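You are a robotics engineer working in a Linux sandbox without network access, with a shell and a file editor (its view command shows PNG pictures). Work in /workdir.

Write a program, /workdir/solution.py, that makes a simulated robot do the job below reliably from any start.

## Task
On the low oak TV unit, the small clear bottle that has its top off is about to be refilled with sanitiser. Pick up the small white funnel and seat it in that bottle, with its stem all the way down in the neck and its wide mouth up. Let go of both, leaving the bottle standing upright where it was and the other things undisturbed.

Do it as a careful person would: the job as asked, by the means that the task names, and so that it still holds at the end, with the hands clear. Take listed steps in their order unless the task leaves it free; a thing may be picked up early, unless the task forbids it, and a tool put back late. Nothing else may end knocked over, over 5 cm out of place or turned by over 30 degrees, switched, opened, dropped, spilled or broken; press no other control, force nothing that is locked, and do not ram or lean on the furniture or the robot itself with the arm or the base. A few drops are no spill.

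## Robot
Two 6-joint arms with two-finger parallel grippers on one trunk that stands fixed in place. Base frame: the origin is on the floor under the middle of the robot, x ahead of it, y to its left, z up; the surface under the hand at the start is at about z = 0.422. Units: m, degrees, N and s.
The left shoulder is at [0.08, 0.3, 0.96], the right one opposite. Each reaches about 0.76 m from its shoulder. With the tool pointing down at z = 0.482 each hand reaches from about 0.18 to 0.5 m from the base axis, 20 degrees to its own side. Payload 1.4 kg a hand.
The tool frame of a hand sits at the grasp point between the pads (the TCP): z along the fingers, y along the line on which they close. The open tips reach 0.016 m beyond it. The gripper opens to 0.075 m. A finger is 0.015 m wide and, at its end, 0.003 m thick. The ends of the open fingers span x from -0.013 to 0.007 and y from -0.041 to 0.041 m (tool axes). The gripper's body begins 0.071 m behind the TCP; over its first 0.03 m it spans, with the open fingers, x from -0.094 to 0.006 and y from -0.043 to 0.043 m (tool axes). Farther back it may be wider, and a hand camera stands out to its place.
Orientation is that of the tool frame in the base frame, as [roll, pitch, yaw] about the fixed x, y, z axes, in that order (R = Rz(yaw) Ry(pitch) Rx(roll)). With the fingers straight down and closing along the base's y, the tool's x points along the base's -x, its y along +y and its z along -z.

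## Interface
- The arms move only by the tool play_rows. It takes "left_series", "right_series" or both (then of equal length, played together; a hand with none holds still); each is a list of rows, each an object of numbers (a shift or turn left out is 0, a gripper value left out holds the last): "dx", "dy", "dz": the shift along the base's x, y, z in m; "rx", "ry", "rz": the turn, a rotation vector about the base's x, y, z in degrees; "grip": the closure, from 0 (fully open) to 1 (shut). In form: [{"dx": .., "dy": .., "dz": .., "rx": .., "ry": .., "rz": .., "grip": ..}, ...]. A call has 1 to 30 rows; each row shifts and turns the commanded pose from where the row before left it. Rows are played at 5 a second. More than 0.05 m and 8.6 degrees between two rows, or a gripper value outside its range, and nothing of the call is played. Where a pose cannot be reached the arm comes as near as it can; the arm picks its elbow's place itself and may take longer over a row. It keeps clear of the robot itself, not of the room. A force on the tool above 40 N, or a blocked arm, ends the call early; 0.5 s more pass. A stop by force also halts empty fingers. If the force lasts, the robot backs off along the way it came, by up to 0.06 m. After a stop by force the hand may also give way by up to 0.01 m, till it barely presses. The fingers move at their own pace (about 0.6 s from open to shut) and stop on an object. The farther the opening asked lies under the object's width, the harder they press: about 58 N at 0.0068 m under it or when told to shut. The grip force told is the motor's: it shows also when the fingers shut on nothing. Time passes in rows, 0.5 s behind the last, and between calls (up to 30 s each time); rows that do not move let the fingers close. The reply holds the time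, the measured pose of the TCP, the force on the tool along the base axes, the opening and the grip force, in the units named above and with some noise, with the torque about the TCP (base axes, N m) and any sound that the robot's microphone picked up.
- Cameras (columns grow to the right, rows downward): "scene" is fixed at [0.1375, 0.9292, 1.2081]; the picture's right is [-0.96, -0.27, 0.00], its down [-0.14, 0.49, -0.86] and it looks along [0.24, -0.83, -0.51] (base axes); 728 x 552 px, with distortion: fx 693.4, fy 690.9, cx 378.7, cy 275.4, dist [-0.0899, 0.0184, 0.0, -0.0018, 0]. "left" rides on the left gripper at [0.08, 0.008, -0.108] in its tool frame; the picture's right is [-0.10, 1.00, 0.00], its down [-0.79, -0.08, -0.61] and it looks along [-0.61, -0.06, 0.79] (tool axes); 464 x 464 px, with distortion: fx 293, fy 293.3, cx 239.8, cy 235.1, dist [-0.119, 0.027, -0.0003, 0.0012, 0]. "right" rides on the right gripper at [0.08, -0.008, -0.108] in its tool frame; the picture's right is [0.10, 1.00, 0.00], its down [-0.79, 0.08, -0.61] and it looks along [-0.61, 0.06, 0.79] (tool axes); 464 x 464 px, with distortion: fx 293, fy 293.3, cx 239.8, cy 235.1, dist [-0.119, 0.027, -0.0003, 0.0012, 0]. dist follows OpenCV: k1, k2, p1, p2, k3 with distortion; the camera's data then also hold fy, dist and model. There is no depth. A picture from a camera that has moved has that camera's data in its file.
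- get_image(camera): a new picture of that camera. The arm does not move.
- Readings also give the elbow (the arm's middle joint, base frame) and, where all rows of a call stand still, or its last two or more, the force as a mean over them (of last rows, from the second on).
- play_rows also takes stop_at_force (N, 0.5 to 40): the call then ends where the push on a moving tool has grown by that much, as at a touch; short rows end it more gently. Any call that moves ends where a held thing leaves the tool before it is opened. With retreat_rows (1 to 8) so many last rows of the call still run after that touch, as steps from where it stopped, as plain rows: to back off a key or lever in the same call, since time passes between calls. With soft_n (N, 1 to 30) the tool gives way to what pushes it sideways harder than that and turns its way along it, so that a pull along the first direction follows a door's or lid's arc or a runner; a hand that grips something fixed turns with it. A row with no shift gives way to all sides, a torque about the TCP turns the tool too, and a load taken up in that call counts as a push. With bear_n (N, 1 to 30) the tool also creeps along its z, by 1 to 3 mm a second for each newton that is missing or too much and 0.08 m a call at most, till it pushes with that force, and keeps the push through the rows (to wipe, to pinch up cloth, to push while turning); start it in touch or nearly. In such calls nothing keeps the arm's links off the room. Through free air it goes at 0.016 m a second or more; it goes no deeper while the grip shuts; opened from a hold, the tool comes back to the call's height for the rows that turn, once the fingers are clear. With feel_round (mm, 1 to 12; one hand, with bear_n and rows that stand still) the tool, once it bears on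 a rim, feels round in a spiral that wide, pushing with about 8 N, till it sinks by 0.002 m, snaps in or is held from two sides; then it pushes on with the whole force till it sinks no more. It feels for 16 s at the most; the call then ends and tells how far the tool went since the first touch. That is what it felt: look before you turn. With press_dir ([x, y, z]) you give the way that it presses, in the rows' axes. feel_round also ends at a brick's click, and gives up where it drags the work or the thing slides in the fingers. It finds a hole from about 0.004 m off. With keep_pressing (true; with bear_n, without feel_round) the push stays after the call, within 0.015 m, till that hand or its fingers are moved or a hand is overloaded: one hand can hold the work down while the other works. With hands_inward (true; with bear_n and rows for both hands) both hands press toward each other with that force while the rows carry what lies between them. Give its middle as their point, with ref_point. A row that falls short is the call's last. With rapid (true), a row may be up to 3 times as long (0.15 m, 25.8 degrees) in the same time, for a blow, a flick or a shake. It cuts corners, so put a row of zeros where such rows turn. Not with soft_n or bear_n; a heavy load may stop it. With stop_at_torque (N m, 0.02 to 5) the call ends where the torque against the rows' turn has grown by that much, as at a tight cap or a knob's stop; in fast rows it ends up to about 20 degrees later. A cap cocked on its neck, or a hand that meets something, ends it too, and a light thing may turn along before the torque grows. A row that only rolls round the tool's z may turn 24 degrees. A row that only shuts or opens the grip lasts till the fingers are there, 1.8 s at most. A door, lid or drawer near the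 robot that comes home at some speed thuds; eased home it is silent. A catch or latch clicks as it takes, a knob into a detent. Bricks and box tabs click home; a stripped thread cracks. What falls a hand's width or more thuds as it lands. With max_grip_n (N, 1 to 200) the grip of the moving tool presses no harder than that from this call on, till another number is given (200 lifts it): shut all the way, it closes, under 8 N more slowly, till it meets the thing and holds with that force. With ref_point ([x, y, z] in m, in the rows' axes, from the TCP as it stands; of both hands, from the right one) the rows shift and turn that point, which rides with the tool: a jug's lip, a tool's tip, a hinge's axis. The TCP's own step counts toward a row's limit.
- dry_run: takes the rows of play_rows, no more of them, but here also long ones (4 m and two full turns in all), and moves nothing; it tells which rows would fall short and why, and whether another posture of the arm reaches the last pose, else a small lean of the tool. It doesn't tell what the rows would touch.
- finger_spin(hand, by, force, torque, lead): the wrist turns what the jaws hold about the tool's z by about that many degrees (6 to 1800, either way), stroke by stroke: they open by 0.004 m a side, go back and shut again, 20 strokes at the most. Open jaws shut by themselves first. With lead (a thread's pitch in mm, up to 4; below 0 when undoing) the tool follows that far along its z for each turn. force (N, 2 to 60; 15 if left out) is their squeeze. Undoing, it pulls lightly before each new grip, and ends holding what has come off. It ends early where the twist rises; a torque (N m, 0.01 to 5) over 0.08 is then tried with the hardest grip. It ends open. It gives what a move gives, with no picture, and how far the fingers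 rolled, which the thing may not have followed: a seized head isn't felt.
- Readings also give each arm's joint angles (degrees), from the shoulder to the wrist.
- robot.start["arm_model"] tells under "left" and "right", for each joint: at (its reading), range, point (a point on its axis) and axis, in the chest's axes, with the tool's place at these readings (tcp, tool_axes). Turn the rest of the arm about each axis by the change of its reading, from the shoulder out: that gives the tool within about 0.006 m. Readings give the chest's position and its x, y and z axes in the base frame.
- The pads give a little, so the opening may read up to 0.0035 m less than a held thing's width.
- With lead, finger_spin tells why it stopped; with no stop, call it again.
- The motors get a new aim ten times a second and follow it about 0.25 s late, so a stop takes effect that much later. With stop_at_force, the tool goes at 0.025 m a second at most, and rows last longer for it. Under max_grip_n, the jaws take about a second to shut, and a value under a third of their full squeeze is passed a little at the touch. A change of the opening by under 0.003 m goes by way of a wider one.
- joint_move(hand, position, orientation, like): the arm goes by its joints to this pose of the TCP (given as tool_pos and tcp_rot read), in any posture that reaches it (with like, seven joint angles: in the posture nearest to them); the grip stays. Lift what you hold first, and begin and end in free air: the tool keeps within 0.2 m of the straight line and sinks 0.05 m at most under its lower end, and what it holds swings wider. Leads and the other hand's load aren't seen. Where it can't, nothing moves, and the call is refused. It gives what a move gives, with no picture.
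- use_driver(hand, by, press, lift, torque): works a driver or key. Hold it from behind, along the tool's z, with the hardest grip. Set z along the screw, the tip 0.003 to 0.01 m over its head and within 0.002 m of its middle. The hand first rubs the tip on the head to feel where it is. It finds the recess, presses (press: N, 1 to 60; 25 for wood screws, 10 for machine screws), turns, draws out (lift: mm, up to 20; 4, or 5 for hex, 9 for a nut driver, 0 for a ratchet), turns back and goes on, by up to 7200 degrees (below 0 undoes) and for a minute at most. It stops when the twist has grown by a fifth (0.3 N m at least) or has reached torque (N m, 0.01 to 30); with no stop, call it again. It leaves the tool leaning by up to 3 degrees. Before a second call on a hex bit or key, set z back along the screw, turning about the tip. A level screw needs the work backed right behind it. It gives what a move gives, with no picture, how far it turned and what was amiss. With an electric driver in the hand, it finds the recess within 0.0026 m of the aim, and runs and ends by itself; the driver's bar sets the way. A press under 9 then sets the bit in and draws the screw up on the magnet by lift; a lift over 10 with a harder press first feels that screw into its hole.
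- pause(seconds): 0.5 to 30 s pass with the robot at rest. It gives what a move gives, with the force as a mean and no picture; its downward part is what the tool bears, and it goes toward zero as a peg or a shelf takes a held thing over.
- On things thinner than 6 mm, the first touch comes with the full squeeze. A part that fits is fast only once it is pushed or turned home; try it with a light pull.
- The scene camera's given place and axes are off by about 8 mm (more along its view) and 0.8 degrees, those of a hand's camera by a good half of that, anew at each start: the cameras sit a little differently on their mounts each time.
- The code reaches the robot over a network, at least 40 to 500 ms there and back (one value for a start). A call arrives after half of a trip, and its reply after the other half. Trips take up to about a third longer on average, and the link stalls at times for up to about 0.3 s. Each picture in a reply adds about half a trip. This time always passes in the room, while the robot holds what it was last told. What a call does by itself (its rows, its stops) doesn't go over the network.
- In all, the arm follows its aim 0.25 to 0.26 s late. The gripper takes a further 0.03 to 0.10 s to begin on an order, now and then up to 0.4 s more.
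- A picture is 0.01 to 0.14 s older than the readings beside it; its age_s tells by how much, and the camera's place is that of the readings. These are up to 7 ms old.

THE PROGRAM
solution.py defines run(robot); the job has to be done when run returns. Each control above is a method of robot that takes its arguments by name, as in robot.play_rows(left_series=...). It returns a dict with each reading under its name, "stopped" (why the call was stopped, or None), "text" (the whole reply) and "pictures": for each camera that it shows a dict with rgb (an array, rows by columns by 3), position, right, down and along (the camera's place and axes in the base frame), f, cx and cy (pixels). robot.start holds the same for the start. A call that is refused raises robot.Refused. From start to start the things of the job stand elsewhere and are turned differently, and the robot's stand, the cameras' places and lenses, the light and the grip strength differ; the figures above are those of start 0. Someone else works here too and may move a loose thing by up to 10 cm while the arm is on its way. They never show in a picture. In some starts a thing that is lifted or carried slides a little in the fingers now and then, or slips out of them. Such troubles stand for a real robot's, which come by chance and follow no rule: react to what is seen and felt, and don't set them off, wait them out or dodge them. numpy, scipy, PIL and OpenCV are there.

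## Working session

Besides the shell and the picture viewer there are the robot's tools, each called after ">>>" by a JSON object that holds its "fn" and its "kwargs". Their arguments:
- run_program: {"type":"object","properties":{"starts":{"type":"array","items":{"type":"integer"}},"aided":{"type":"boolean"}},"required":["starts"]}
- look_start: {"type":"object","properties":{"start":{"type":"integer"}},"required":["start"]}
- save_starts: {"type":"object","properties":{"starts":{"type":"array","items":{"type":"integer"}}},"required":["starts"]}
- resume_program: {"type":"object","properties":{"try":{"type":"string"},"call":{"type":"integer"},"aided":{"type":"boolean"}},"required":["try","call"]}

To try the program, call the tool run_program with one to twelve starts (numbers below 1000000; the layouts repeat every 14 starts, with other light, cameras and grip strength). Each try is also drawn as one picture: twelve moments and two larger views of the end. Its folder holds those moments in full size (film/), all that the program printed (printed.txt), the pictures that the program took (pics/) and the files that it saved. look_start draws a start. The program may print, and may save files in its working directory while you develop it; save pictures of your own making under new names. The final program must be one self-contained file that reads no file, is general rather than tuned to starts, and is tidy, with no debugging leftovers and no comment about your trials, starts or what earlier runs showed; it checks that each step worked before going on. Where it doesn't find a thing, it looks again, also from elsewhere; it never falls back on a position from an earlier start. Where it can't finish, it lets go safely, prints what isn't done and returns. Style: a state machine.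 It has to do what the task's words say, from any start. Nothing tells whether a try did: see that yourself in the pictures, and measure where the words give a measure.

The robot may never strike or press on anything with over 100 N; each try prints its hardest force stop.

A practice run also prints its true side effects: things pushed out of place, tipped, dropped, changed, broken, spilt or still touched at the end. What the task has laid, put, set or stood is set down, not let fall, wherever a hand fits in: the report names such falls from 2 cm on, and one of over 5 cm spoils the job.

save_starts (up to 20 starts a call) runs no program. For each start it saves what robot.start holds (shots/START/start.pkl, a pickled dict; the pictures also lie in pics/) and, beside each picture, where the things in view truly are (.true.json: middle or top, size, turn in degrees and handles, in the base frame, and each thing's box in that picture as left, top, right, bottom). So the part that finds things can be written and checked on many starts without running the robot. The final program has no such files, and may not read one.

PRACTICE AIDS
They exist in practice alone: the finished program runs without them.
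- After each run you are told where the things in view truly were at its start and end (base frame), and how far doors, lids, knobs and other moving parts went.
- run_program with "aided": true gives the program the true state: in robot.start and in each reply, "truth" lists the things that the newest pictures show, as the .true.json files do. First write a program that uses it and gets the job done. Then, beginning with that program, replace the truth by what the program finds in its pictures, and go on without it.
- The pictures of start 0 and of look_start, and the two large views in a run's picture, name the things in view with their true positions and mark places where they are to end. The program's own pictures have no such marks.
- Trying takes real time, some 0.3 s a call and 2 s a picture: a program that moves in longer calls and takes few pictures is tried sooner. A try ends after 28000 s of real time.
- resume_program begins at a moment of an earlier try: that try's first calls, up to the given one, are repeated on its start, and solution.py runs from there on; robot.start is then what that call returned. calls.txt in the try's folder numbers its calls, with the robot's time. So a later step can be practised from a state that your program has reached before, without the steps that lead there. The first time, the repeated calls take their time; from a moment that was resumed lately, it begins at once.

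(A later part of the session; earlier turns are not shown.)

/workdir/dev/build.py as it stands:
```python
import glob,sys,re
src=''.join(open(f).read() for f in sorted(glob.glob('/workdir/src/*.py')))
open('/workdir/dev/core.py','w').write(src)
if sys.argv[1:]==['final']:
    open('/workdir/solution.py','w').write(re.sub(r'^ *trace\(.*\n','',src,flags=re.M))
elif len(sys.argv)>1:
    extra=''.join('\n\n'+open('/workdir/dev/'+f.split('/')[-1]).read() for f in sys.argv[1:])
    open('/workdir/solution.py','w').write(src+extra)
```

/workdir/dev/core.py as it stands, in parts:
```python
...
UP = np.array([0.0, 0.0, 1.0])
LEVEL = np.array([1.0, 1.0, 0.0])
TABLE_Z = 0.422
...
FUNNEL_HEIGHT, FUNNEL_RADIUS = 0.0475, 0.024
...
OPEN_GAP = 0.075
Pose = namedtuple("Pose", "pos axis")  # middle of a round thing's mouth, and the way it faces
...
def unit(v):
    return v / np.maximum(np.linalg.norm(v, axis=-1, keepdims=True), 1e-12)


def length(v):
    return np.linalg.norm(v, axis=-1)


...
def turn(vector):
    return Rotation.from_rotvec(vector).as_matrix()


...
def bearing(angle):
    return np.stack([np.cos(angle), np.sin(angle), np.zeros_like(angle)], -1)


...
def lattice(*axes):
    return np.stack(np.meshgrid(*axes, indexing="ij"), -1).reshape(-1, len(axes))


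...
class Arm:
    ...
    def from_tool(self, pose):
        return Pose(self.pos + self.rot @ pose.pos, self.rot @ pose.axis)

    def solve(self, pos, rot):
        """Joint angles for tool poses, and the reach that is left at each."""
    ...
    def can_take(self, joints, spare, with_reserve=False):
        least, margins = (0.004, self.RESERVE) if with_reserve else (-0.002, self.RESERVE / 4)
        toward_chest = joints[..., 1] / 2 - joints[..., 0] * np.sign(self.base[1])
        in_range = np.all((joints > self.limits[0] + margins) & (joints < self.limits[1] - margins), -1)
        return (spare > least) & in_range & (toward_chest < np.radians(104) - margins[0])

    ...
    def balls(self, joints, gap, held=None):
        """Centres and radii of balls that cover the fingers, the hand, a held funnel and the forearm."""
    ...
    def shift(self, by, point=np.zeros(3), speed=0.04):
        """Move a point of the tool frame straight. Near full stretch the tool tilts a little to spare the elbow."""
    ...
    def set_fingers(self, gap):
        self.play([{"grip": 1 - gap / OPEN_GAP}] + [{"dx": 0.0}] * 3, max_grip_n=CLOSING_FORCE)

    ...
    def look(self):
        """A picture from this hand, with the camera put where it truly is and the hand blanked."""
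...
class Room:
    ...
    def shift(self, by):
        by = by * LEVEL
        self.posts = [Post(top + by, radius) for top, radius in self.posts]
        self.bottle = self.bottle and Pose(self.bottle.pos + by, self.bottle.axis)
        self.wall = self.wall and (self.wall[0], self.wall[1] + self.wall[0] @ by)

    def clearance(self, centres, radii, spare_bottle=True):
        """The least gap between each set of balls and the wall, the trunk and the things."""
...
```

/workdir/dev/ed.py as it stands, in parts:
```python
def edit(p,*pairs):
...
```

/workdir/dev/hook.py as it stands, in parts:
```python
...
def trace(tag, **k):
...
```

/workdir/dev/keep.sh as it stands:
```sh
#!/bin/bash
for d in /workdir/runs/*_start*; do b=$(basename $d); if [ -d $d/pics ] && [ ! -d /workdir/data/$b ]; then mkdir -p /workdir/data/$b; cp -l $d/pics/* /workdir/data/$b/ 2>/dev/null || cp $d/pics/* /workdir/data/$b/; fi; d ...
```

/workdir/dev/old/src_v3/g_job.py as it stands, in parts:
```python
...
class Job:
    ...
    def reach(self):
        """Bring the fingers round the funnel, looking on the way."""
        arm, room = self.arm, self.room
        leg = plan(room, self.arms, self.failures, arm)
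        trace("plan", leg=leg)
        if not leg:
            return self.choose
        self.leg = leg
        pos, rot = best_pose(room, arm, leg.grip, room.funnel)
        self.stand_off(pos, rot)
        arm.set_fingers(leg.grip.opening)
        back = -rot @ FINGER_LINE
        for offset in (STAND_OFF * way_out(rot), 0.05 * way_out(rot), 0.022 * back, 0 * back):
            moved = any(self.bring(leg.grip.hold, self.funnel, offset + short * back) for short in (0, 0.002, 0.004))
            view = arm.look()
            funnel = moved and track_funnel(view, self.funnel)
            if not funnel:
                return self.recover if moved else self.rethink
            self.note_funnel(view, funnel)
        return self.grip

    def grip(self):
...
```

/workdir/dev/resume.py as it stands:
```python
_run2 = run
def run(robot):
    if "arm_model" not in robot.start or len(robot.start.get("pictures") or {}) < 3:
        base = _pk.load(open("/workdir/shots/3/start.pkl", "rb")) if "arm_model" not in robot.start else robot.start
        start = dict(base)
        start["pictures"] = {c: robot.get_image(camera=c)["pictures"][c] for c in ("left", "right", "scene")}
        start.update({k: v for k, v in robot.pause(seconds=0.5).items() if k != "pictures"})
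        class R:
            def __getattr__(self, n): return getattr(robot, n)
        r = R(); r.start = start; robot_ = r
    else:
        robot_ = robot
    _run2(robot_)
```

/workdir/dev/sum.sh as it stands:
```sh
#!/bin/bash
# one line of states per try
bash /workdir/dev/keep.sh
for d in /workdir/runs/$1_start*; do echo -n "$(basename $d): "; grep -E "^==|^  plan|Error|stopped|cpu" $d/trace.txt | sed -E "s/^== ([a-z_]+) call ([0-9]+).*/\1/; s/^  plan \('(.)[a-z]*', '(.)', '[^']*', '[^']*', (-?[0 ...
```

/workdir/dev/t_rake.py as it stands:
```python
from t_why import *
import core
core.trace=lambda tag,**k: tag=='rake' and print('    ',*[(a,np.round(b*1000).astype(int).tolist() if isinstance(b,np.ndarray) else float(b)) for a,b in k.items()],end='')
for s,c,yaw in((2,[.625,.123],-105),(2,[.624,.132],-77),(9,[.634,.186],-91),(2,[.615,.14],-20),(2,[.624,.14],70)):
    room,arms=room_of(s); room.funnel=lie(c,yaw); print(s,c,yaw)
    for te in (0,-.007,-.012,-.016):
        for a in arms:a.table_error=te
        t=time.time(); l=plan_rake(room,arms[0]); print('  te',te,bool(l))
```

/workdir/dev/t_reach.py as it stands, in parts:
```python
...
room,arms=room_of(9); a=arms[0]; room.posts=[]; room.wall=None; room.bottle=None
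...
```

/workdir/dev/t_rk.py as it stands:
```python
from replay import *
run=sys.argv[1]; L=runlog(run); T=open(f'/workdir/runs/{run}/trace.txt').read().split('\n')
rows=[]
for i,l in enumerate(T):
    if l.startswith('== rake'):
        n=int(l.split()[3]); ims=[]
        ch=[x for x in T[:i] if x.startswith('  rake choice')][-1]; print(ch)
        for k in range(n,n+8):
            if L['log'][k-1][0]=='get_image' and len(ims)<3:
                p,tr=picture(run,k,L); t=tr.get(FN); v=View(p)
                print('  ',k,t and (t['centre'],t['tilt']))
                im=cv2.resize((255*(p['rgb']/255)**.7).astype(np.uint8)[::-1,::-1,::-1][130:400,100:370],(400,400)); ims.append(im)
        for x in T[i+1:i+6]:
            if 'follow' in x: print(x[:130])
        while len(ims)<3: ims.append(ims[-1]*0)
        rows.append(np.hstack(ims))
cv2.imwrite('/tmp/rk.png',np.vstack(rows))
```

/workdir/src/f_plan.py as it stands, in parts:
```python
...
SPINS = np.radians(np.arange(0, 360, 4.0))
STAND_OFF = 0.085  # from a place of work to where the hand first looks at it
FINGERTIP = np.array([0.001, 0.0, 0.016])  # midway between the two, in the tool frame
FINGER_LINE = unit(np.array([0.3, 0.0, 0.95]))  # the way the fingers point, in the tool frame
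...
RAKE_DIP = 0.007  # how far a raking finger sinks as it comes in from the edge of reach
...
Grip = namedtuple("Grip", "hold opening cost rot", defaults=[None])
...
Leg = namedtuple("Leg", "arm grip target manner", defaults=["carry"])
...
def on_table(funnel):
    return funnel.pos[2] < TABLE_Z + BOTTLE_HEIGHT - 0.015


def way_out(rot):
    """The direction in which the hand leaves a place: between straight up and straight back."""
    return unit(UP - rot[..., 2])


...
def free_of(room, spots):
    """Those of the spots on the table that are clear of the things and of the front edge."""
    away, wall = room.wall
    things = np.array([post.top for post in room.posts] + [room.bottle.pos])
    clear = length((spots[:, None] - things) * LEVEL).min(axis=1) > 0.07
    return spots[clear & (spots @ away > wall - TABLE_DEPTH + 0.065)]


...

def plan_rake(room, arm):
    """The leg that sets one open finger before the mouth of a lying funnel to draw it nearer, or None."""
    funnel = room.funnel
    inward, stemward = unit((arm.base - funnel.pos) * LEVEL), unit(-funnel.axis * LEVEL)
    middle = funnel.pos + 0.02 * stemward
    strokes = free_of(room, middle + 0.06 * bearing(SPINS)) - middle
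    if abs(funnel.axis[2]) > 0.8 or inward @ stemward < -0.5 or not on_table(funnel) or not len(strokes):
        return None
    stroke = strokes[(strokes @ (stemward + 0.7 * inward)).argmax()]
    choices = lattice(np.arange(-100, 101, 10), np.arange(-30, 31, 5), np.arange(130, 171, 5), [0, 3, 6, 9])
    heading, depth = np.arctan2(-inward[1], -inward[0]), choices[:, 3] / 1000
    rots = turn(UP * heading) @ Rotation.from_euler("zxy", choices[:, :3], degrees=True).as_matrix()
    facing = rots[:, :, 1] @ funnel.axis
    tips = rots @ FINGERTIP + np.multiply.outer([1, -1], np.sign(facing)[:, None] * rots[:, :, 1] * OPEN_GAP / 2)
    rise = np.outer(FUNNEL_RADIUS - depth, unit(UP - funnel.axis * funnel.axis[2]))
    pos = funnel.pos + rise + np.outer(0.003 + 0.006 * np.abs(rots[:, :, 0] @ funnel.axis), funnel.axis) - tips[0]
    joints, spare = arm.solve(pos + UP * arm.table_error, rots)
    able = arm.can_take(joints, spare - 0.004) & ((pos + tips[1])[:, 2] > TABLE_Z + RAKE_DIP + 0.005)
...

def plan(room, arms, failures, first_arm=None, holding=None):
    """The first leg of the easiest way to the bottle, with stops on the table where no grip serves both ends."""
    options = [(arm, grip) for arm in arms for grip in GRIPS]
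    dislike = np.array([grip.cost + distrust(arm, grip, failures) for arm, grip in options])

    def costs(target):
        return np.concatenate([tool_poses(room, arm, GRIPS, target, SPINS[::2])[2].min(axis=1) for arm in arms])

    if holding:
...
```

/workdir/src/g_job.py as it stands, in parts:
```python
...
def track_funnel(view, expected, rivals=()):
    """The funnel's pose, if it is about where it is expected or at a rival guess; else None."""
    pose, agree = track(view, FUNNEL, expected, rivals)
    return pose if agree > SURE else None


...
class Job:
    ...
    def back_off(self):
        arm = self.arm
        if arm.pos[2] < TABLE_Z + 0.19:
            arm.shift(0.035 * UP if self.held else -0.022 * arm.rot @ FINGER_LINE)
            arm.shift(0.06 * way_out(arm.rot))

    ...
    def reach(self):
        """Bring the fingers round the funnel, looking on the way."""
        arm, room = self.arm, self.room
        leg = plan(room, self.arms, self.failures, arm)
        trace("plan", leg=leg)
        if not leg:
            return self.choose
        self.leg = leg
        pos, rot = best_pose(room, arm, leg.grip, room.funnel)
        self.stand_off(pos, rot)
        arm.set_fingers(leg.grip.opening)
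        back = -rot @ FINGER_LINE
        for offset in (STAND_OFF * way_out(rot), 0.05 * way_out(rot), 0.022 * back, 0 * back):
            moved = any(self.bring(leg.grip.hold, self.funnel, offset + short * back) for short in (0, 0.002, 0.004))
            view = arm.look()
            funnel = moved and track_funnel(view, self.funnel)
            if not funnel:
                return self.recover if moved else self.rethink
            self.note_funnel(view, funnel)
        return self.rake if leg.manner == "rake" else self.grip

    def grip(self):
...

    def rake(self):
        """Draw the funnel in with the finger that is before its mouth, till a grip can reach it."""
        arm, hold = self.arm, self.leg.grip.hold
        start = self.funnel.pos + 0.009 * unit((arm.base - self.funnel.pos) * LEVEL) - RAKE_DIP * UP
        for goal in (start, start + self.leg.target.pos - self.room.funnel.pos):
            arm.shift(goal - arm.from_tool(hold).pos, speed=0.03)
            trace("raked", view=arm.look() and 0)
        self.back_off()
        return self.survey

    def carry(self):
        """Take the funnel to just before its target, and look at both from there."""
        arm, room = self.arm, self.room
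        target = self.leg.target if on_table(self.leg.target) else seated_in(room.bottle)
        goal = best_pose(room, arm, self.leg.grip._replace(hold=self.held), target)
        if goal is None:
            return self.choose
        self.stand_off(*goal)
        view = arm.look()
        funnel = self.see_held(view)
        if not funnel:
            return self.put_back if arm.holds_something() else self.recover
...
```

```bash
cd /workdir/dev && python3 - <<'E'
from ed import edit
edit('f_plan.py',
 ('''    inward, stemward = unit((arm.base - funnel.pos) * LEVEL), unit(-funnel.axis * LEVEL)
    middle = funnel.pos + 0.02 * stemward
    strokes = free_of(room, middle + 0.06 * bearing(SPINS)) - middle
    if abs(funnel.axis[2]) > 0.8 or inward @ stemward < -0.5 or not on_table(funnel) or not len(strokes):
        return None
    stroke = strokes[(strokes @ (stemward + 0.7 * inward)).argmax()]
''','''    inward = unit((arm.base - funnel.pos) * LEVEL)
    stroke = rake_stroke(room, inward)
    if stroke is None:
        return None
'''),
 ('''def plan_rake(room, arm):
''','''def rake_stroke(room, inward):
    """How far and which way a finger on its mouth can best push a lying funnel inward, or None."""
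    funnel = room.funnel
    stemward = unit(-funnel.axis * LEVEL)
    middle = funnel.pos + 0.02 * stemward
    strokes = free_of(room, middle + np.vstack([far * bearing(SPINS) for far in (0.03, 0.045, 0.06)])) - middle
    gains = (strokes @ inward) * np.clip(unit(strokes) @ stemward, 0, 0.8) ** 3  # it slips off if it goes aslant
    is_lying = on_table(funnel) and abs(funnel.axis[2]) < 0.8
    return strokes[gains.argmax()] if is_lying and gains.max(initial=0) > 0.003 else None


def plan_rake(room, arm):
'''))
E
cd /workdir && python3 dev/build.py hook.py && cd dev && python3 t_rake.py | tr -d "'" | grep -v "te 0 \|te -0.016\|te -0.007"; cd /workdir; python3 dev/build.py hook.py resume.py
```

```text
2 [0.625, 0.123] -105
     (choice, [-40, -15, 135, 6]) (joints, [-18, 116, 25, -7, 14, -39]) (gap, 24.0) (facing, -0.84) (stroke, [-22, 56, 0])  te -0.012 True
2 [0.624, 0.132] -77
     (choice, [-40, -20, 135, 6]) (joints, [-19, 117, 23, -5, 20, -40]) (gap, 23.0) (facing, -0.98) (stroke, [-46, 39, 0])  te -0.012 True
9 [0.634, 0.186] -91
     (choice, [-30, -15, 135, 9]) (joints, [-12, 116, 25, -6, 14, -29]) (gap, 35.0) (facing, -0.93) (stroke, [-17, 25, 0])  te -0.012 True
2 [0.615, 0.14] -20
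     (choice, [-50, -20, 140, 6]) (joints, [-17, 117, 21, 2, 21, -51]) (gap, 27.0) (facing, -0.83) (stroke, [-59, 8, 0])  te -0.012 True
2 [0.624, 0.14] 70
     (choice, [30, 15, 135, 9]) (joints, [-15, 116, 26, -7, -14, 29]) (gap, 43.0) (facing, 0.89) (stroke, [-51, -32, 0])  te -0.012 True
```

>>> {"fn": "resume_program", "kwargs": {"try": "038_start114", "call": 24, "aided": true}}

```text
start 114: the program ran to its end; ended at 869 s after 280 calls; force stops 0; side effects: none; picture: runs/040_start114/film.png
truly, at the start (base frame, m): small funnel middle [0.53, 0.112, 0.445], turned 147.0 degrees; small white-topped spray bottle middle [0.621, -0.085, 0.467], turned 98.0 degrees; large black pump head middle [0.409, -0.158, 0.654], slid to -0.0 (shut 0.0, open 0.014); large black pump top middle [0.405, -0.163, 0.531], turned 165.0 degrees; large black-topped pump bottle middle [0.405, -0.163, 0.52], turned 165.0 degrees; small pink pump middle [0.565, -0.005, 0.533], slid to -0.0 (shut 0.0, open 0.006); pink pump top middle [0.561, -0.001, 0.474], turned -41.0 degrees; small pink-topped lotion bottle middle [0.561, -0.001, 0.467], turned -41.0 degrees; pink spray button middle [0.623, 0.057, 0.533], slid to -0.0 (shut 0.0, open 0.005); clear spray cover middle [0.623, 0.057, 0.529], turned -35.0 degrees; pink spray top middle [0.623, 0.057, 0.475], turned -35.0 degrees; small pink-topped spray bottle middle [0.623, 0.057, 0.467], turned -35.0 degrees
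truly, at the end (base frame, m): small funnel middle [0.621, -0.085, 0.515], turned 116.0 degrees; small white-topped spray bottle middle [0.621, -0.085, 0.467], turned 98.0 degrees; large black pump head middle [0.409, -0.158, 0.654], slid to -0.0 (shut 0.0, open 0.014); large black pump top middle [0.405, -0.163, 0.531], turned 165.0 degrees; large black-topped pump bottle middle [0.405, -0.163, 0.52], turned 165.0 degrees
truly, parts that move: large black pump head slides from 0 (shut) to 14 (open) mm: -0 at the start, -0 to -0 on the way, -0 at the end; small pink pump slides from 0 (shut) to 6 (open) mm: -0 at the start, -0 to -0 on the way, -0 at the end; pink spray button slides from 0 (shut) to 5 (open) mm: -0 at the start, -0 to -0 on the way, -0 at the end; white spray button slides from 0 (shut) to 5 (open) mm: -0 at the start, -0 to -0 on the way, -0 at the end
Done: the funnel is seated in the bottle.
```

>>> {"fn": "resume_program", "kwargs": {"try": "036_start86", "call": 26, "aided": true}}

```text
start 86: the program ran to its end; ended at 628 s after 206 calls; force stops 0; side effects: none; picture: runs/041_start86/film.png
truly, at the start (base frame, m): small funnel middle [0.53, 0.112, 0.445], turned 147.0 degrees; small white-topped spray bottle middle [0.621, -0.085, 0.467], turned 98.0 degrees; large black pump head middle [0.409, -0.158, 0.654], slid to -0.0 (shut 0.0, open 0.014); large black pump top middle [0.405, -0.163, 0.531], turned 165.0 degrees; large black-topped pump bottle middle [0.405, -0.163, 0.52], turned 165.0 degrees; small pink pump middle [0.565, -0.005, 0.533], slid to -0.0 (shut 0.0, open 0.006); pink spray button middle [0.623, 0.057, 0.533], slid to -0.0 (shut 0.0, open 0.005); clear spray cover middle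 [0.623, 0.057, 0.529], turned -35.0 degrees; pink pump top middle [0.561, -0.001, 0.474], turned -41.0 degrees; pink spray top middle [0.623, 0.057, 0.475], turned -35.0 degrees; small pink-topped lotion bottle middle [0.561, -0.001, 0.467], turned -41.0 degrees; small pink-topped spray bottle middle [0.623, 0.057, 0.467], turned -35.0 degrees
truly, at the end (base frame, m): small funnel middle [0.621, -0.085, 0.515], turned 147.0 degrees; small white-topped spray bottle middle [0.621, -0.085, 0.467], turned 98.0 degrees; large black pump head middle [0.409, -0.158, 0.654], slid to -0.0 (shut 0.0, open 0.014); large black pump top middle [0.405, -0.163, 0.531], turned 165.0 degrees; large black-topped pump bottle middle [0.405, -0.163, 0.52], turned 165.0 degrees
truly, parts that move: large black pump head slides from 0 (shut) to 14 (open) mm: -0 at the start, -0 to -0 on the way, -0 at the end; small pink pump slides from 0 (shut) to 6 (open) mm: -0 at the start, -0 to -0 on the way, -0 at the end; pink spray button slides from 0 (shut) to 5 (open) mm: -0 at the start, -0 to -0 on the way, -0 at the end; white spray button slides from 0 (shut) to 5 (open) mm: -0 at the start, -0 to -0 on the way, -0 at the end
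Done: the funnel is seated in the bottle.
```

```bash
cd /workdir && bash dev/sum.sh 040; bash dev/sum.sh 041; cd dev; for r in 040_start114 041_start86; do grep "room F" ../runs/$r/trace.txt | sed -E 's/ B \[.*TF/ TF/; s/ TB.*//' | cut -c1-110; python3 t_rk.py $r | grep -v follow; cp /tmp/rk.png /tmp/rk_$r.png; done; python3 -c "
import cv2,numpy as np
a=np.vstack([cv2.imread('/tmp/rk_%s.png'%r) for r in('040_start114','041_start86')]); cv2.imwrite('/tmp/rk.png',cv2.resize(a,None,fx=.65,fy=.65))"
```

```text
040_start114: survey choose (lR-17>444) approach reach (lR-7>444) rethink recover survey choose (lR-24>444) approach reach (lR-32>444) rake survey choose (lR15>444) approach reach (lR-13>444) rethink recover survey choose (lR-19>444) approach reach (lR-15>444) rethink recover survey choose (lR8>444) approach reach (lR-35>444) rake survey choose (lR4>444) approach reach (lR-37>444) rake survey choose (lD6>469) approach reach (lD29>469) grip carry set_down survey choose (rA48>538) approach reach (rA42>538) grip choose (rA56>538) carry align enter insert check finish cpu 345 t=863
041_start86: survey choose (lT0>444) approach reach (lR-26>444) rake survey choose (lT17>444) approach reach (lR-27>444) rake survey choose (lB38>469) approach reach (lT17>444) grip tug survey choose (lA-24>469) approach reach (lA-24>469) grip carry set_down survey choose (rA48>538) approach reach (rA42>538) grip choose (rA57>538) carry align enter insert check finish cpu 232 t=623
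  room F [627.1 110.8 444.2]<yaw -79 tilt 67> TF[624, 132, 435] t67
  room F [626.4 114.7 444.2]<yaw -83 tilt 67> TF[624, 132, 435] t67
  room F [623.6 120.9 444.2]<yaw -84 tilt 67> TF[622, 143, 435] t67
  room F [633.3 128.4 444.2]<yaw -84 tilt 67> TF[622, 143, 435] t67
  room F [630.4 139.5 444.2]<yaw -84 tilt 67> TF[622, 143, 435] t67
  room F [625.8 143.4 444.2]<yaw -85 tilt 67> TF[621, 160, 435] t67
  room F [617.0 183.9 444.2]<yaw -128 tilt 67> TF[620, 194, 435] t67
  room F [449.7 38.2 469.5][0.0 0.0] TF[447, 31, 445] t0
  rake choice [-50.0 -20.0 140.0 3.0] joints [-17.4 116.8 22.5 -1.6 16.2 -46.8] gap 21 facing -0.97 stroke [-48.5 35.3 0.0]
   51 ([0.624, 0.132, 0.435], 67)
   53 ([0.623, 0.134, 0.435], 67)
   55 ([0.622, 0.143, 0.435], 67)
  rake choice [-50.0 -20.0 140.0 3.0] joints [-16.1 116.5 22.4 -0.1 15.5 -48.5] gap 29 facing -0.94 stroke [-34.5 28.9 0.0]
   132 ([0.622, 0.143, 0.435], 67)
   134 ([0.622, 0.145, 0.435], 67)
   136 ([0.621, 0.16, 0.435], 67)
  rake choice [-50.0 -20.0 140.0 9.0] joints [-14.7 116.0 24.7 -1.0 15.1 -49.2] gap 40 facing -0.9 stroke [-19.7 40.4 0.0]
   161 ([0.621, 0.16, 0.435], 67)
   163 ([0.621, 0.161, 0.435], 67)
   165 ([0.62, 0.194, 0.435], 67)
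  room F [615.2 105.7 444.2]<yaw -105 tilt 67> TF[625, 123, 435] t67
  room F [624.0 130.2 444.2]<yaw -120 tilt 67> TF[629, 142, 435] t67
  room F [618.2 176.6 444.2]<yaw -158 tilt 67> TF[627, 173, 435] t67
  room F [553.2 151.2 444.2]<yaw 180 tilt 67> TF[571, 148, 435] t67
  room F [450.6 48.0 469.5][0.0 0.0] TF[452, 43, 445] t0
  rake choice [-40.0 -20.0 135.0 6.0] joints [-18.1 117.6 21.2 -2.8 15.9 -41.3] gap 19 facing -0.84 stroke [-26.3 53.9 0.0]
   25 ([0.625, 0.123, 0.435], 67)
   26 ([0.625, 0.123, 0.435], 67)
   28 ([0.629, 0.142, 0.435], 67)
  rake choice [-40.0 -20.0 135.0 6.0] joints [-16.3 116.8 23.3 -3.7 15.1 -42.8] gap 32 facing -0.7 stroke [-14.5 58.2 0.0]
   53 ([0.63, 0.143, 0.435], 67)
   55 ([0.63, 0.143, 0.435], 67)
   57 ([0.627, 0.173, 0.435], 67)
```

View /tmp/rk.png

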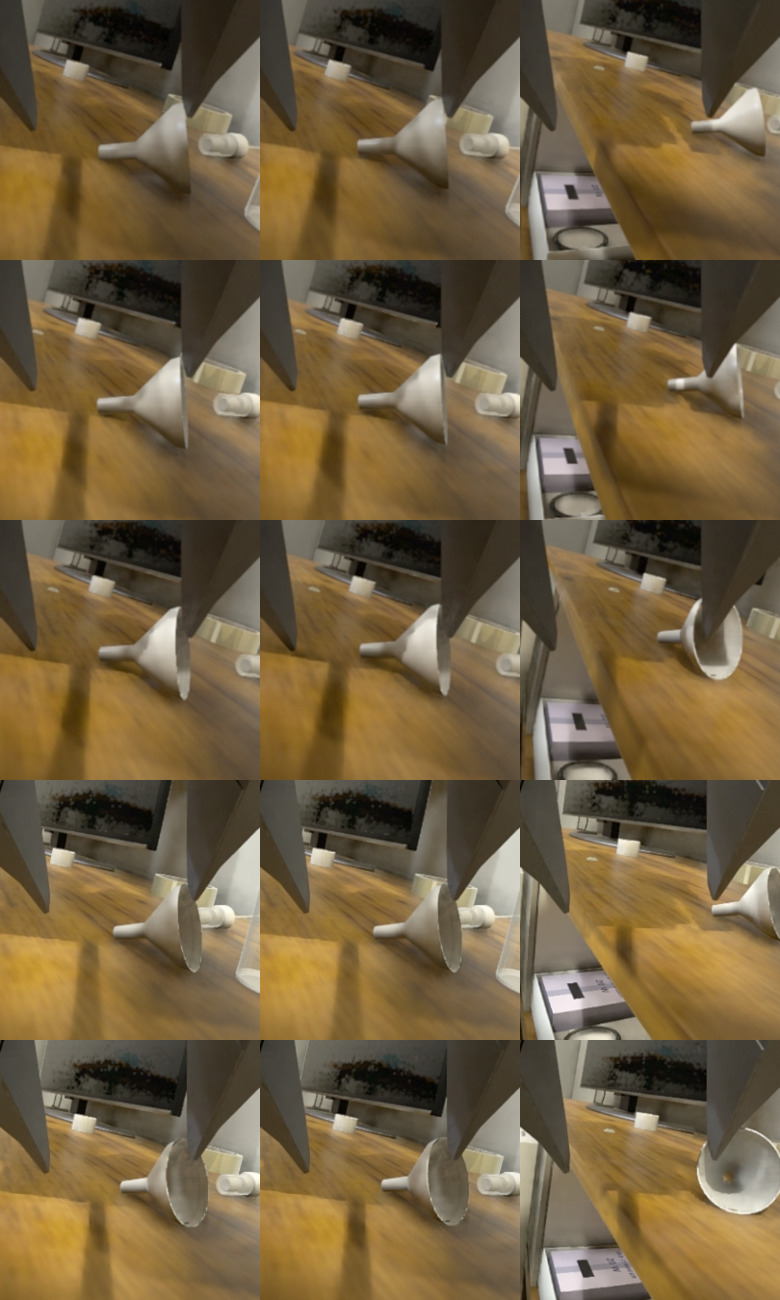

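```bash
cd /workdir && awk '/^== reach/{b=""} {b=b"\n"$0} /^== rethink/{print b}' runs/040_start114/trace.txt | grep -v "follow\|plan (" | sed -E 's/  TF.*//; s/ stroke.*//' | cut -c1-130
```

```text
== reach call 15 t=141 left [566.6 145.8 535.9] gap 74.9 held None
  rake choice [-40.0 -20.0 135.0 0.0] joints [-17.5 116.5 24.1 -5.8 17.3 -40.5] gap 23 facing -0.98
  #19 track F 0.82 [636.9 116.2 426.1]<yaw -69 tilt 71> d[5.4 2.1 -2.4]
  #21 track F 0.66 [641.8 109.8 431.6]<yaw -63 tilt 70> d[2.4 0.2 1.4]
  #23 track F 0.62 [648.3 111.1 433.9]<yaw -59 tilt 69> d[5.1 3.9 0.0]
== rethink call 24 t=156 left [592.9 142.2 473.1] gap 74.9 held None

== reach call 70 t=306 left [563.7 157.5 535.6] gap 74.9 held None
  rake choice [-40.0 -20.0 135.0 6.0] joints [-16.2 116.7 24.4 -5.9 15.5 -39.8] gap 29 facing -0.97
  #74 track F 0.82 [630.0 126.5 429.4]<yaw -80 tilt 68> d[-0.0 1.1 -0.8]
  #76 track F 0.69 [635.8 127.0 428.8]<yaw -73 tilt 69> d[5.7 1.0 -0.8]
  #78 track F 0.72 [637.5 122.9 430.9]<yaw -71 tilt 68> d[1.2 -2.3 0.8]
== rethink call 79 t=319 left [593.8 157.7 467.1] gap 74.9 held None

== reach call 96 t=385 left [571.2 153.6 537.8] gap 74.9 held None
  rake choice [-40.0 -20.0 135.0 6.0] joints [-15.9 116.8 23.1 -3.8 15.2 -39.6] gap 31 facing -0.96
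  #100 track F 0.83 [631.6 128.7 430.5]<yaw -80 tilt 67> d[0.1 1.6 -0.5]
  #102 track F 0.76 [637.5 127.8 429.1]<yaw -72 tilt 70> d[5.9 -1.2 -1.3]
  #104 track F 0.68 [640.7 123.9 431.8]<yaw -65 tilt 69> d[2.3 -1.1 0.5]
== rethink call 105 t=397 left [594.6 156.1 468.7] gap 74.9 held None
```

```bash
cd /workdir/dev && python3 - <<'E'
from ed import edit
edit('f_plan.py',
 (('def rake_stroke(room, inward):','def plan(room, arms'),'''def rake_poses(room, arm):
    """Tool poses within reach that have one open finger just before the top of the lying funnel's mouth."""
    funnel = room.funnel
    choices = lattice(np.arange(-100, 101, 10), np.arange(-30, 31, 5), np.arange(130, 171, 5), [0, 3, 6, 9])
    heading, depth = np.arctan2(*(funnel.pos - arm.base)[1::-1]), choices[:, 3] / 1000
    rots = turn(UP * heading) @ Rotation.from_euler("zxy", choices[:, :3], degrees=True).as_matrix()
    edgewise, facing, _ = (funnel.axis @ rots).T
    half_gap = np.sign(facing)[:, None] * rots[:, :, 1] * OPEN_GAP / 2
    rise = np.outer(FUNNEL_RADIUS - depth, unit(UP - funnel.axis * funnel.axis[2]))
    tip = funnel.pos + rise + np.outer(0.004 + 0.006 * np.abs(edgewise), funnel.axis)
    pos = tip - half_gap - rots @ FINGERTIP
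    joints, spare = arm.solve(pos + UP * arm.table_error, rots)
    shoulder_left = np.degrees(arm.limits[1, 1] - joints[:, 1])
    wants = [(0.009 - depth) / 0.003, (1 - np.abs(facing)) / 0.2, (3 - shoulder_left) / 1.5, (0.015 - spare) / 0.008]
    able = arm.can_take(joints, spare - 0.004) & ((tip - 2 * half_gap)[:, 2] > TABLE_Z + RAKE_DIP + 0.005)
    return pos[able], rots[able], np.sum(np.maximum(wants, 0) ** 2, axis=0)[able]


def plan_rake(room, arm):
    """The leg that pushes a lying funnel stem first, which turns its mouth toward the arm; or None."""
    funnel = room.funnel
    inward, stemward = unit((arm.base - funnel.pos) * LEVEL), unit(-funnel.axis * LEVEL)
    middle = funnel.pos + 0.02 * stemward
    strokes = free_of(room, middle + np.vstack([far * bearing(SPINS) for far in (0.03, 0.045, 0.06)])) - middle
    pos, rots, costs = rake_poses(room, arm)
    if not (len(pos) and len(strokes) and on_table(funnel) and abs(funnel.axis[2]) < 0.8 and inward @ stemward > -0.7):
        return None
    stroke = strokes[length(strokes - 0.06 * unit(stemward + 0.2 * inward)).argmin()]
    gap = np.min([room.clearance(*arm.balls(arm.solve(pos + by, rots)[0], OPEN_GAP))
                  for by in (0, stroke, STAND_OFF * way_out(rots))], axis=0)
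    best = np.where(gap > 0.008, costs + np.maximum((0.025 - gap) / 0.008, 0) ** 2, np.inf).argmin()
    trace("rake", choice=pos[best], gap=round(gap[best] * 1000), cost=round(costs[best], 1), stroke=stroke)
    grip = Grip(Pose((funnel.pos - pos[best]) @ rots[best], funnel.axis @ rots[best]), OPEN_GAP, 0, rots[best])
    return Leg(arm, grip, Pose(funnel.pos + stroke, funnel.axis), "rake") if gap[best] > 0.008 else None


'''))
edit('g_job.py',
 ("""        arm.set_fingers(leg.grip.opening)
        back =""","""        arm.set_fingers(leg.grip.opening)
        if leg.manner == "rake":
            return self.rake
        back ="""),
 ("""        return self.rake if leg.manner == "rake" else self.grip
""","""        return self.grip
"""),
 (('    def rake(self):','    def carry(self):'),'''    def rake(self):
        """Set one finger before the mouth of a funnel that no grip reaches, and push it round toward the arm."""
        arm, hold = self.arm, self.leg.grip.hold
        back, inward = -arm.rot @ FINGER_LINE, unit((arm.base - self.funnel.pos) * LEVEL)

        def go(offset):
            return arm.shift(self.funnel.pos + offset - arm.from_tool(hold).pos, hold.pos, 0.03)

        for offset in (0.05 * way_out(arm.rot), 0.022 * back, 0 * back):
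            self.funnel = track_funnel(arm.look(), self.funnel)
            if not self.funnel:
                return self.recover
            go(offset)
        if any(go(short * inward - RAKE_DIP * UP) for short in (0.008, 0.012, 0.016, 0.02)):
            trace("raked", view=arm.look() and 0)
            arm.shift(self.leg.target.pos - self.room.funnel.pos, hold.pos, 0.03)
            trace("raked", view=arm.look() and 0)
        self.back_off()
        return self.survey

'''))
E
cd /workdir && python3 dev/build.py hook.py && cd dev && python3 t_rake.py | tr -d "'" | grep -v "te 0 \|te -0.016\|te -0.007"; cd /workdir; python3 dev/build.py hook.py resume.py; grep -n "^==" runs/021_start37/trace.txt | head -8 | cut -c1-60
```

```text
2 [0.625, 0.123] -105
     (choice, [598, 140, 463]) (gap, 24.0) (cost, 2.3) (stroke, [2, 60, 0])  te -0.012 True
2 [0.624, 0.132] -77
     (choice, [602, 148, 464]) (gap, 22.0) (cost, 4.1) (stroke, [-22, 56, 0])  te -0.012 True
9 [0.634, 0.186] -91
     (choice, [611, 202, 464]) (gap, 34.0) (cost, 0.4) (stroke, [5, 45, 0])  te -0.012 True
2 [0.615, 0.14] -20
     (choice, [602, 161, 463]) (gap, 26.0) (cost, 3.7) (stroke, [-59, 8, 0])  te -0.012 True
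2 [0.624, 0.14] 70
     (choice, [595, 137, 464]) (gap, 44.0) (cost, 0.4) (stroke, [-51, -32, 0])  te -0.012 True
1:== survey call 0 t=0 left [356.4 241.7 799.5] gap 75.0 hel
9:== choose call 13 t=28 left [311.1 330.9 801.3] gap 75.0 h
12:== approach call 13 t=28 left [311.1 330.9 801.3] gap 75.
15:== reach call 15 t=63 left [538.0 178.1 548.4] gap 75.0 h
23:== recover call 21 t=75 left [543.8 176.9 510.2] gap 60.5
26:== survey call 25 t=85 left [517.5 199.0 583.0] gap 74.7 
34:== choose call 36 t=109 left [311.5 330.4 799.6] gap 74.7
36:== survey call 36 t=109 left [311.5 330.4 799.6] gap 74.7
```

>>> {"fn": "resume_program", "kwargs": {"try": "038_start114", "call": 24, "aided": true}}

```text
start 114: the program ran to its end; ended at 758 s after 236 calls; force stops 0; side effects: none; picture: runs/042_start114/film.png
truly, at the start (base frame, m): small funnel middle [0.53, 0.112, 0.445], turned 147.0 degrees; small white-topped spray bottle middle [0.621, -0.085, 0.467], turned 98.0 degrees; large black pump head middle [0.409, -0.158, 0.654], slid to -0.0 (shut 0.0, open 0.014); large black pump top middle [0.405, -0.163, 0.531], turned 165.0 degrees; large black-topped pump bottle middle [0.405, -0.163, 0.52], turned 165.0 degrees; small pink pump middle [0.565, -0.005, 0.533], slid to -0.0 (shut 0.0, open 0.006); pink pump top middle [0.561, -0.001, 0.474], turned -41.0 degrees; small pink-topped lotion bottle middle [0.561, -0.001, 0.467], turned -41.0 degrees; pink spray button middle [0.623, 0.057, 0.533], slid to -0.0 (shut 0.0, open 0.005); clear spray cover middle [0.623, 0.057, 0.529], turned -35.0 degrees; pink spray top middle [0.623, 0.057, 0.475], turned -35.0 degrees; small pink-topped spray bottle middle [0.623, 0.057, 0.467], turned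 -35.0 degrees
truly, at the end (base frame, m): small funnel middle [0.621, -0.085, 0.515], turned 51.0 degrees; small white-topped spray bottle middle [0.621, -0.085, 0.467], turned 98.0 degrees; large black pump head middle [0.409, -0.158, 0.654], slid to -0.0 (shut 0.0, open 0.014); large black pump top middle [0.405, -0.163, 0.531], turned 165.0 degrees; large black-topped pump bottle middle [0.405, -0.163, 0.52], turned 165.0 degrees
truly, parts that move: large black pump head slides from 0 (shut) to 14 (open) mm: -0 at the start, -0 to -0 on the way, -0 at the end; small pink pump slides from 0 (shut) to 6 (open) mm: -0 at the start, -0 to -0 on the way, -0 at the end; pink spray button slides from 0 (shut) to 5 (open) mm: -0 at the start, -0 to -0 on the way, -0 at the end; white spray button slides from 0 (shut) to 5 (open) mm: -0 at the start, -0 to -0 on the way, -0 at the end
Done: the funnel is seated in the bottle.
```

>>> {"fn": "resume_program", "kwargs": {"try": "036_start86", "call": 26, "aided": true}}

```text
start 86: the program ran to its end; ended at 707 s after 197 calls; force stops 0; side effects: funnel tipped; funnel on the floor; funnel was dropped, not set down; picture: runs/043_start86/film.png
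truly, at the start (base frame, m): small funnel middle [0.53, 0.112, 0.445], turned 147.0 degrees; small white-topped spray bottle middle [0.621, -0.085, 0.467], turned 98.0 degrees; large black pump head middle [0.409, -0.158, 0.654], slid to -0.0 (shut 0.0, open 0.014); large black pump top middle [0.405, -0.163, 0.531], turned 165.0 degrees; large black-topped pump bottle middle [0.405, -0.163, 0.52], turned 165.0 degrees; small pink pump middle [0.565, -0.005, 0.533], slid to -0.0 (shut 0.0, open 0.006); pink spray button middle [0.623, 0.057, 0.533], slid to -0.0 (shut 0.0, open 0.005); clear spray cover middle [0.623, 0.057, 0.529], turned -35.0 degrees; pink pump top middle [0.561, -0.001, 0.474], turned -41.0 degrees; pink spray top middle [0.623, 0.057, 0.475], turned -35.0 degrees; small pink-topped lotion bottle middle [0.561, -0.001, 0.467], turned -41.0 degrees; small pink-topped spray bottle middle [0.623, 0.057, 0.467], turned -35.0 degrees
truly, at the end (base frame, m): small funnel middle [0.382, 0.116, 0.013], turned -83.0 degrees; small white-topped spray bottle middle [0.621, -0.085, 0.467], turned 98.0 degrees; large black pump head middle [0.409, -0.158, 0.654], slid to -0.0 (shut 0.0, open 0.014); large black pump top middle [0.405, -0.163, 0.531], turned 165.0 degrees; large black-topped pump bottle middle [0.405, -0.163, 0.52], turned 165.0 degrees
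truly, parts that move: large black pump head slides from 0 (shut) to 14 (open) mm: -0 at the start, -0 to -0 on the way, -0 at the end; small pink pump slides from 0 (shut) to 6 (open) mm: -0 at the start, -0 to -0 on the way, -0 at the end; pink spray button slides from 0 (shut) to 5 (open) mm: -0 at the start, -0 to -0 on the way, -0 at the end; white spray button slides from 0 (shut) to 5 (open) mm: -0 at the start, -0 to -0 on the way, -0 at the end
Not done: the funnel is not seated in the bottle, as no hand can take it there.
```

```bash
cd /workdir && bash dev/sum.sh 042; bash dev/sum.sh 043; for r in 042_start114 043_start86; do grep "room F" runs/$r/trace.txt | sed -E 's/ B \[.*TF/ TF/; s/ TB.*//' | cut -c1-90; done; awk '/^== grip/{p=1} p' runs/043_start86/trace.txt | grep -v "follow\|cost" | sed -E 's/ TB.*//' | cut -c1-160 | head -30
```

```text
042_start114: survey choose (lR66>444) approach reach (none) choose (none) survey choose (lR32>444) approach reach (lR-43>444) rake survey choose (lR-9>444) approach reach (lR-20>444) rake survey choose (lD29>469) approach reach (lT0>444) grip tug survey choose (lB28>469) approach reach (lB28>469) grip carry set_down survey choose (rA48>538) approach reach (rA42>538) grip choose (rA57>538) carry align enter insert check finish cpu 342 t=752
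043_start86: survey choose (lT0>444) approach reach (lR-26>444) rake survey choose (lB18>469) approach reach (lT17>444) grip tug survey choose (lA-24>469) approach reach (lA-24>469) grip carry set_down survey choose (none) survey choose (none) survey choose (none) survey choose (none) survey choose (none) give_up cpu 342 t=675
  room F [618.3 119.4 444.2]<yaw -79 tilt 67> TF[624, 132, 435] t67
  room F [631.8 121.7 444.2]<yaw -80 tilt 67> TF[624, 132, 435] t67
  room F [632.7 130.8 444.2]<yaw -90 tilt 67> TF[622, 148, 435] t67
  room F [625.0 194.5 444.2]<yaw -120 tilt 67> TF[625, 204, 435] t67
  room F [574.5 166.2 444.2]<yaw -146 tilt 67> TF[581, 165, 435] t67
  room F [452.1 40.2 469.5][0.0 0.0] TF[447, 38, 445] t0
  room F [610.0 106.1 444.2]<yaw -105 tilt 67> TF[625, 123, 435] t67
  room F [616.7 171.3 444.2]<yaw 180 tilt 67> TF[630, 164, 435] t67
  room F [556.2 149.5 444.2]<yaw 180 tilt 67> TF[572, 147, 435] t67
  room F None TF[382, 116, 13] t67
  room F [750.0 85.6 444.2]<yaw 142 tilt 67> TF[382, 116, 13] t67
  room F None TF[382, 116, 13] t67
  room F [754.9 68.8 444.2]<yaw -60 tilt 67> TF[382, 116, 13] t67
  room F [664.0 -70.3 444.2]<yaw -165 tilt 67> TF[382, 116, 13] t67
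== grip call 51 t=244 left [610.1 173.0 457.5] gap 22.3 held None
  grip miss [1.4 3.3 1.6]
  #54 track F 0.84 [612.2 162.2 429.8]<yaw 179 tilt 67> d[0.1 0.2 -0.1]  TF[630, 164, 435] t67
  grip miss [0.4 -0.1 1.2]
  shut gap 0.0029
== tug call 58 t=254 left [617.1 175.5 462.4] gap 2.9 held [3.1 -21.5 22.9]<yaw -120 tilt 149>
== survey call 64 t=270 left [520.3 174.6 538.1] gap 74.7 held None
  room F [556.2 149.5 444.2]<yaw 180 tilt 67> B [623.5 -81.0 513.0][0.0 0.0] ['[626.7 59.5 546.0]', '[565.4 1.0 546.0]', '[401.4 -156.9 622.0]', '[401.4 -156.9 
== choose call 75 t=291 left [311.2 330.3 801.6] gap 74.7 held None
  plan ('left', 'A', '[-1.4 0.0 8.4]', '[40.7 0.0 -91.4]', -24, '[458.5 43.1 469.5][0.0 0.0]')
== approach call 75 t=291 left [311.2 330.3 801.6] gap 74.7 held None
  #77 find_near F 1.00 [552.4 149.8 434.6]<yaw 175 tilt 68> d[-3.8 0.3 -9.6]  TF[572, 147, 435] t67
== reach call 77 t=326 left [516.8 149.5 528.5] gap 74.7 held None
  plan ('left', 'A', '[-1.4 0.0 8.4]', '[40.7 0.0 -91.4]', -24, '[453.3 43.5 469.5][0.0 0.0]')
  #81 track F 1.00 [550.9 149.7 433.2]<yaw 175 tilt 68> d[-0.1 -0.2 -0.9]  TF[572, 147, 435] t67
  #83 track F 0.98 [551.0 150.1 433.1]<yaw 175 tilt 69> d[0.5 0.3 0.1]  TF[572, 147, 435] t67
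  #85 track F 0.94 [550.8 149.3 432.3]<yaw 174 tilt 65> d[1.2 -1.0 -0.1]  TF[572, 147, 435] t67
  #87 track F 0.80 [550.5 148.2 433.2]<yaw 175 tilt 67> d[-1.2 -1.0 0.1]  TF[572, 147, 435] t67
== grip call 87 t=348 left [542.5 150.9 438.2] gap 60.3 held None
  grip miss [-1.1 -1.8 0.9]
  #94 track F 0.81 [550.5 147.9 433.7]<yaw 174 tilt 67> d[-0.1 -0.3 0.4]  TF[572, 147, 435] t67
  grip miss [-1.4 -1.2 0.1]
  shut gap 0.046
  #101 track F 0.93 [551.3 148.4 452.7]<yaw 178 tilt 68> d[1.7 0.7 0.3]  TF[571, 149, 453] t65
== carry call 101 t=367 left [541.9 149.8 456.5] gap 46.0 held [-4.1 -0.3 9.4]<yaw -9 tilt 156>
  #104 track F 0.89 [452.0 63.6 551.6][4.2 0.8] d[-0.0 -0.1 -0.5]  TF[450, 61, 534] t8
== set_down call 104 t=376 left [451.1 63.9 562.3] gap 46.0 held [-4.3 -0.3 9.8]<yaw -19 tilt 156>
  #106 track F 0.90 [451.2 45.9 488.0][0.2 -1.4] d[0.2 0.0 -0.4]  TF[451, 48, 471] t5
  #108 track F 0.88 [451.4 46.5 465.2][0.2 -2.5] d[0.2 0.1 -0.8]  TF[450, 47, 449] t5
== survey call 113 t=391 left [442.6 77.4 545.2] gap 74.9 held None
```

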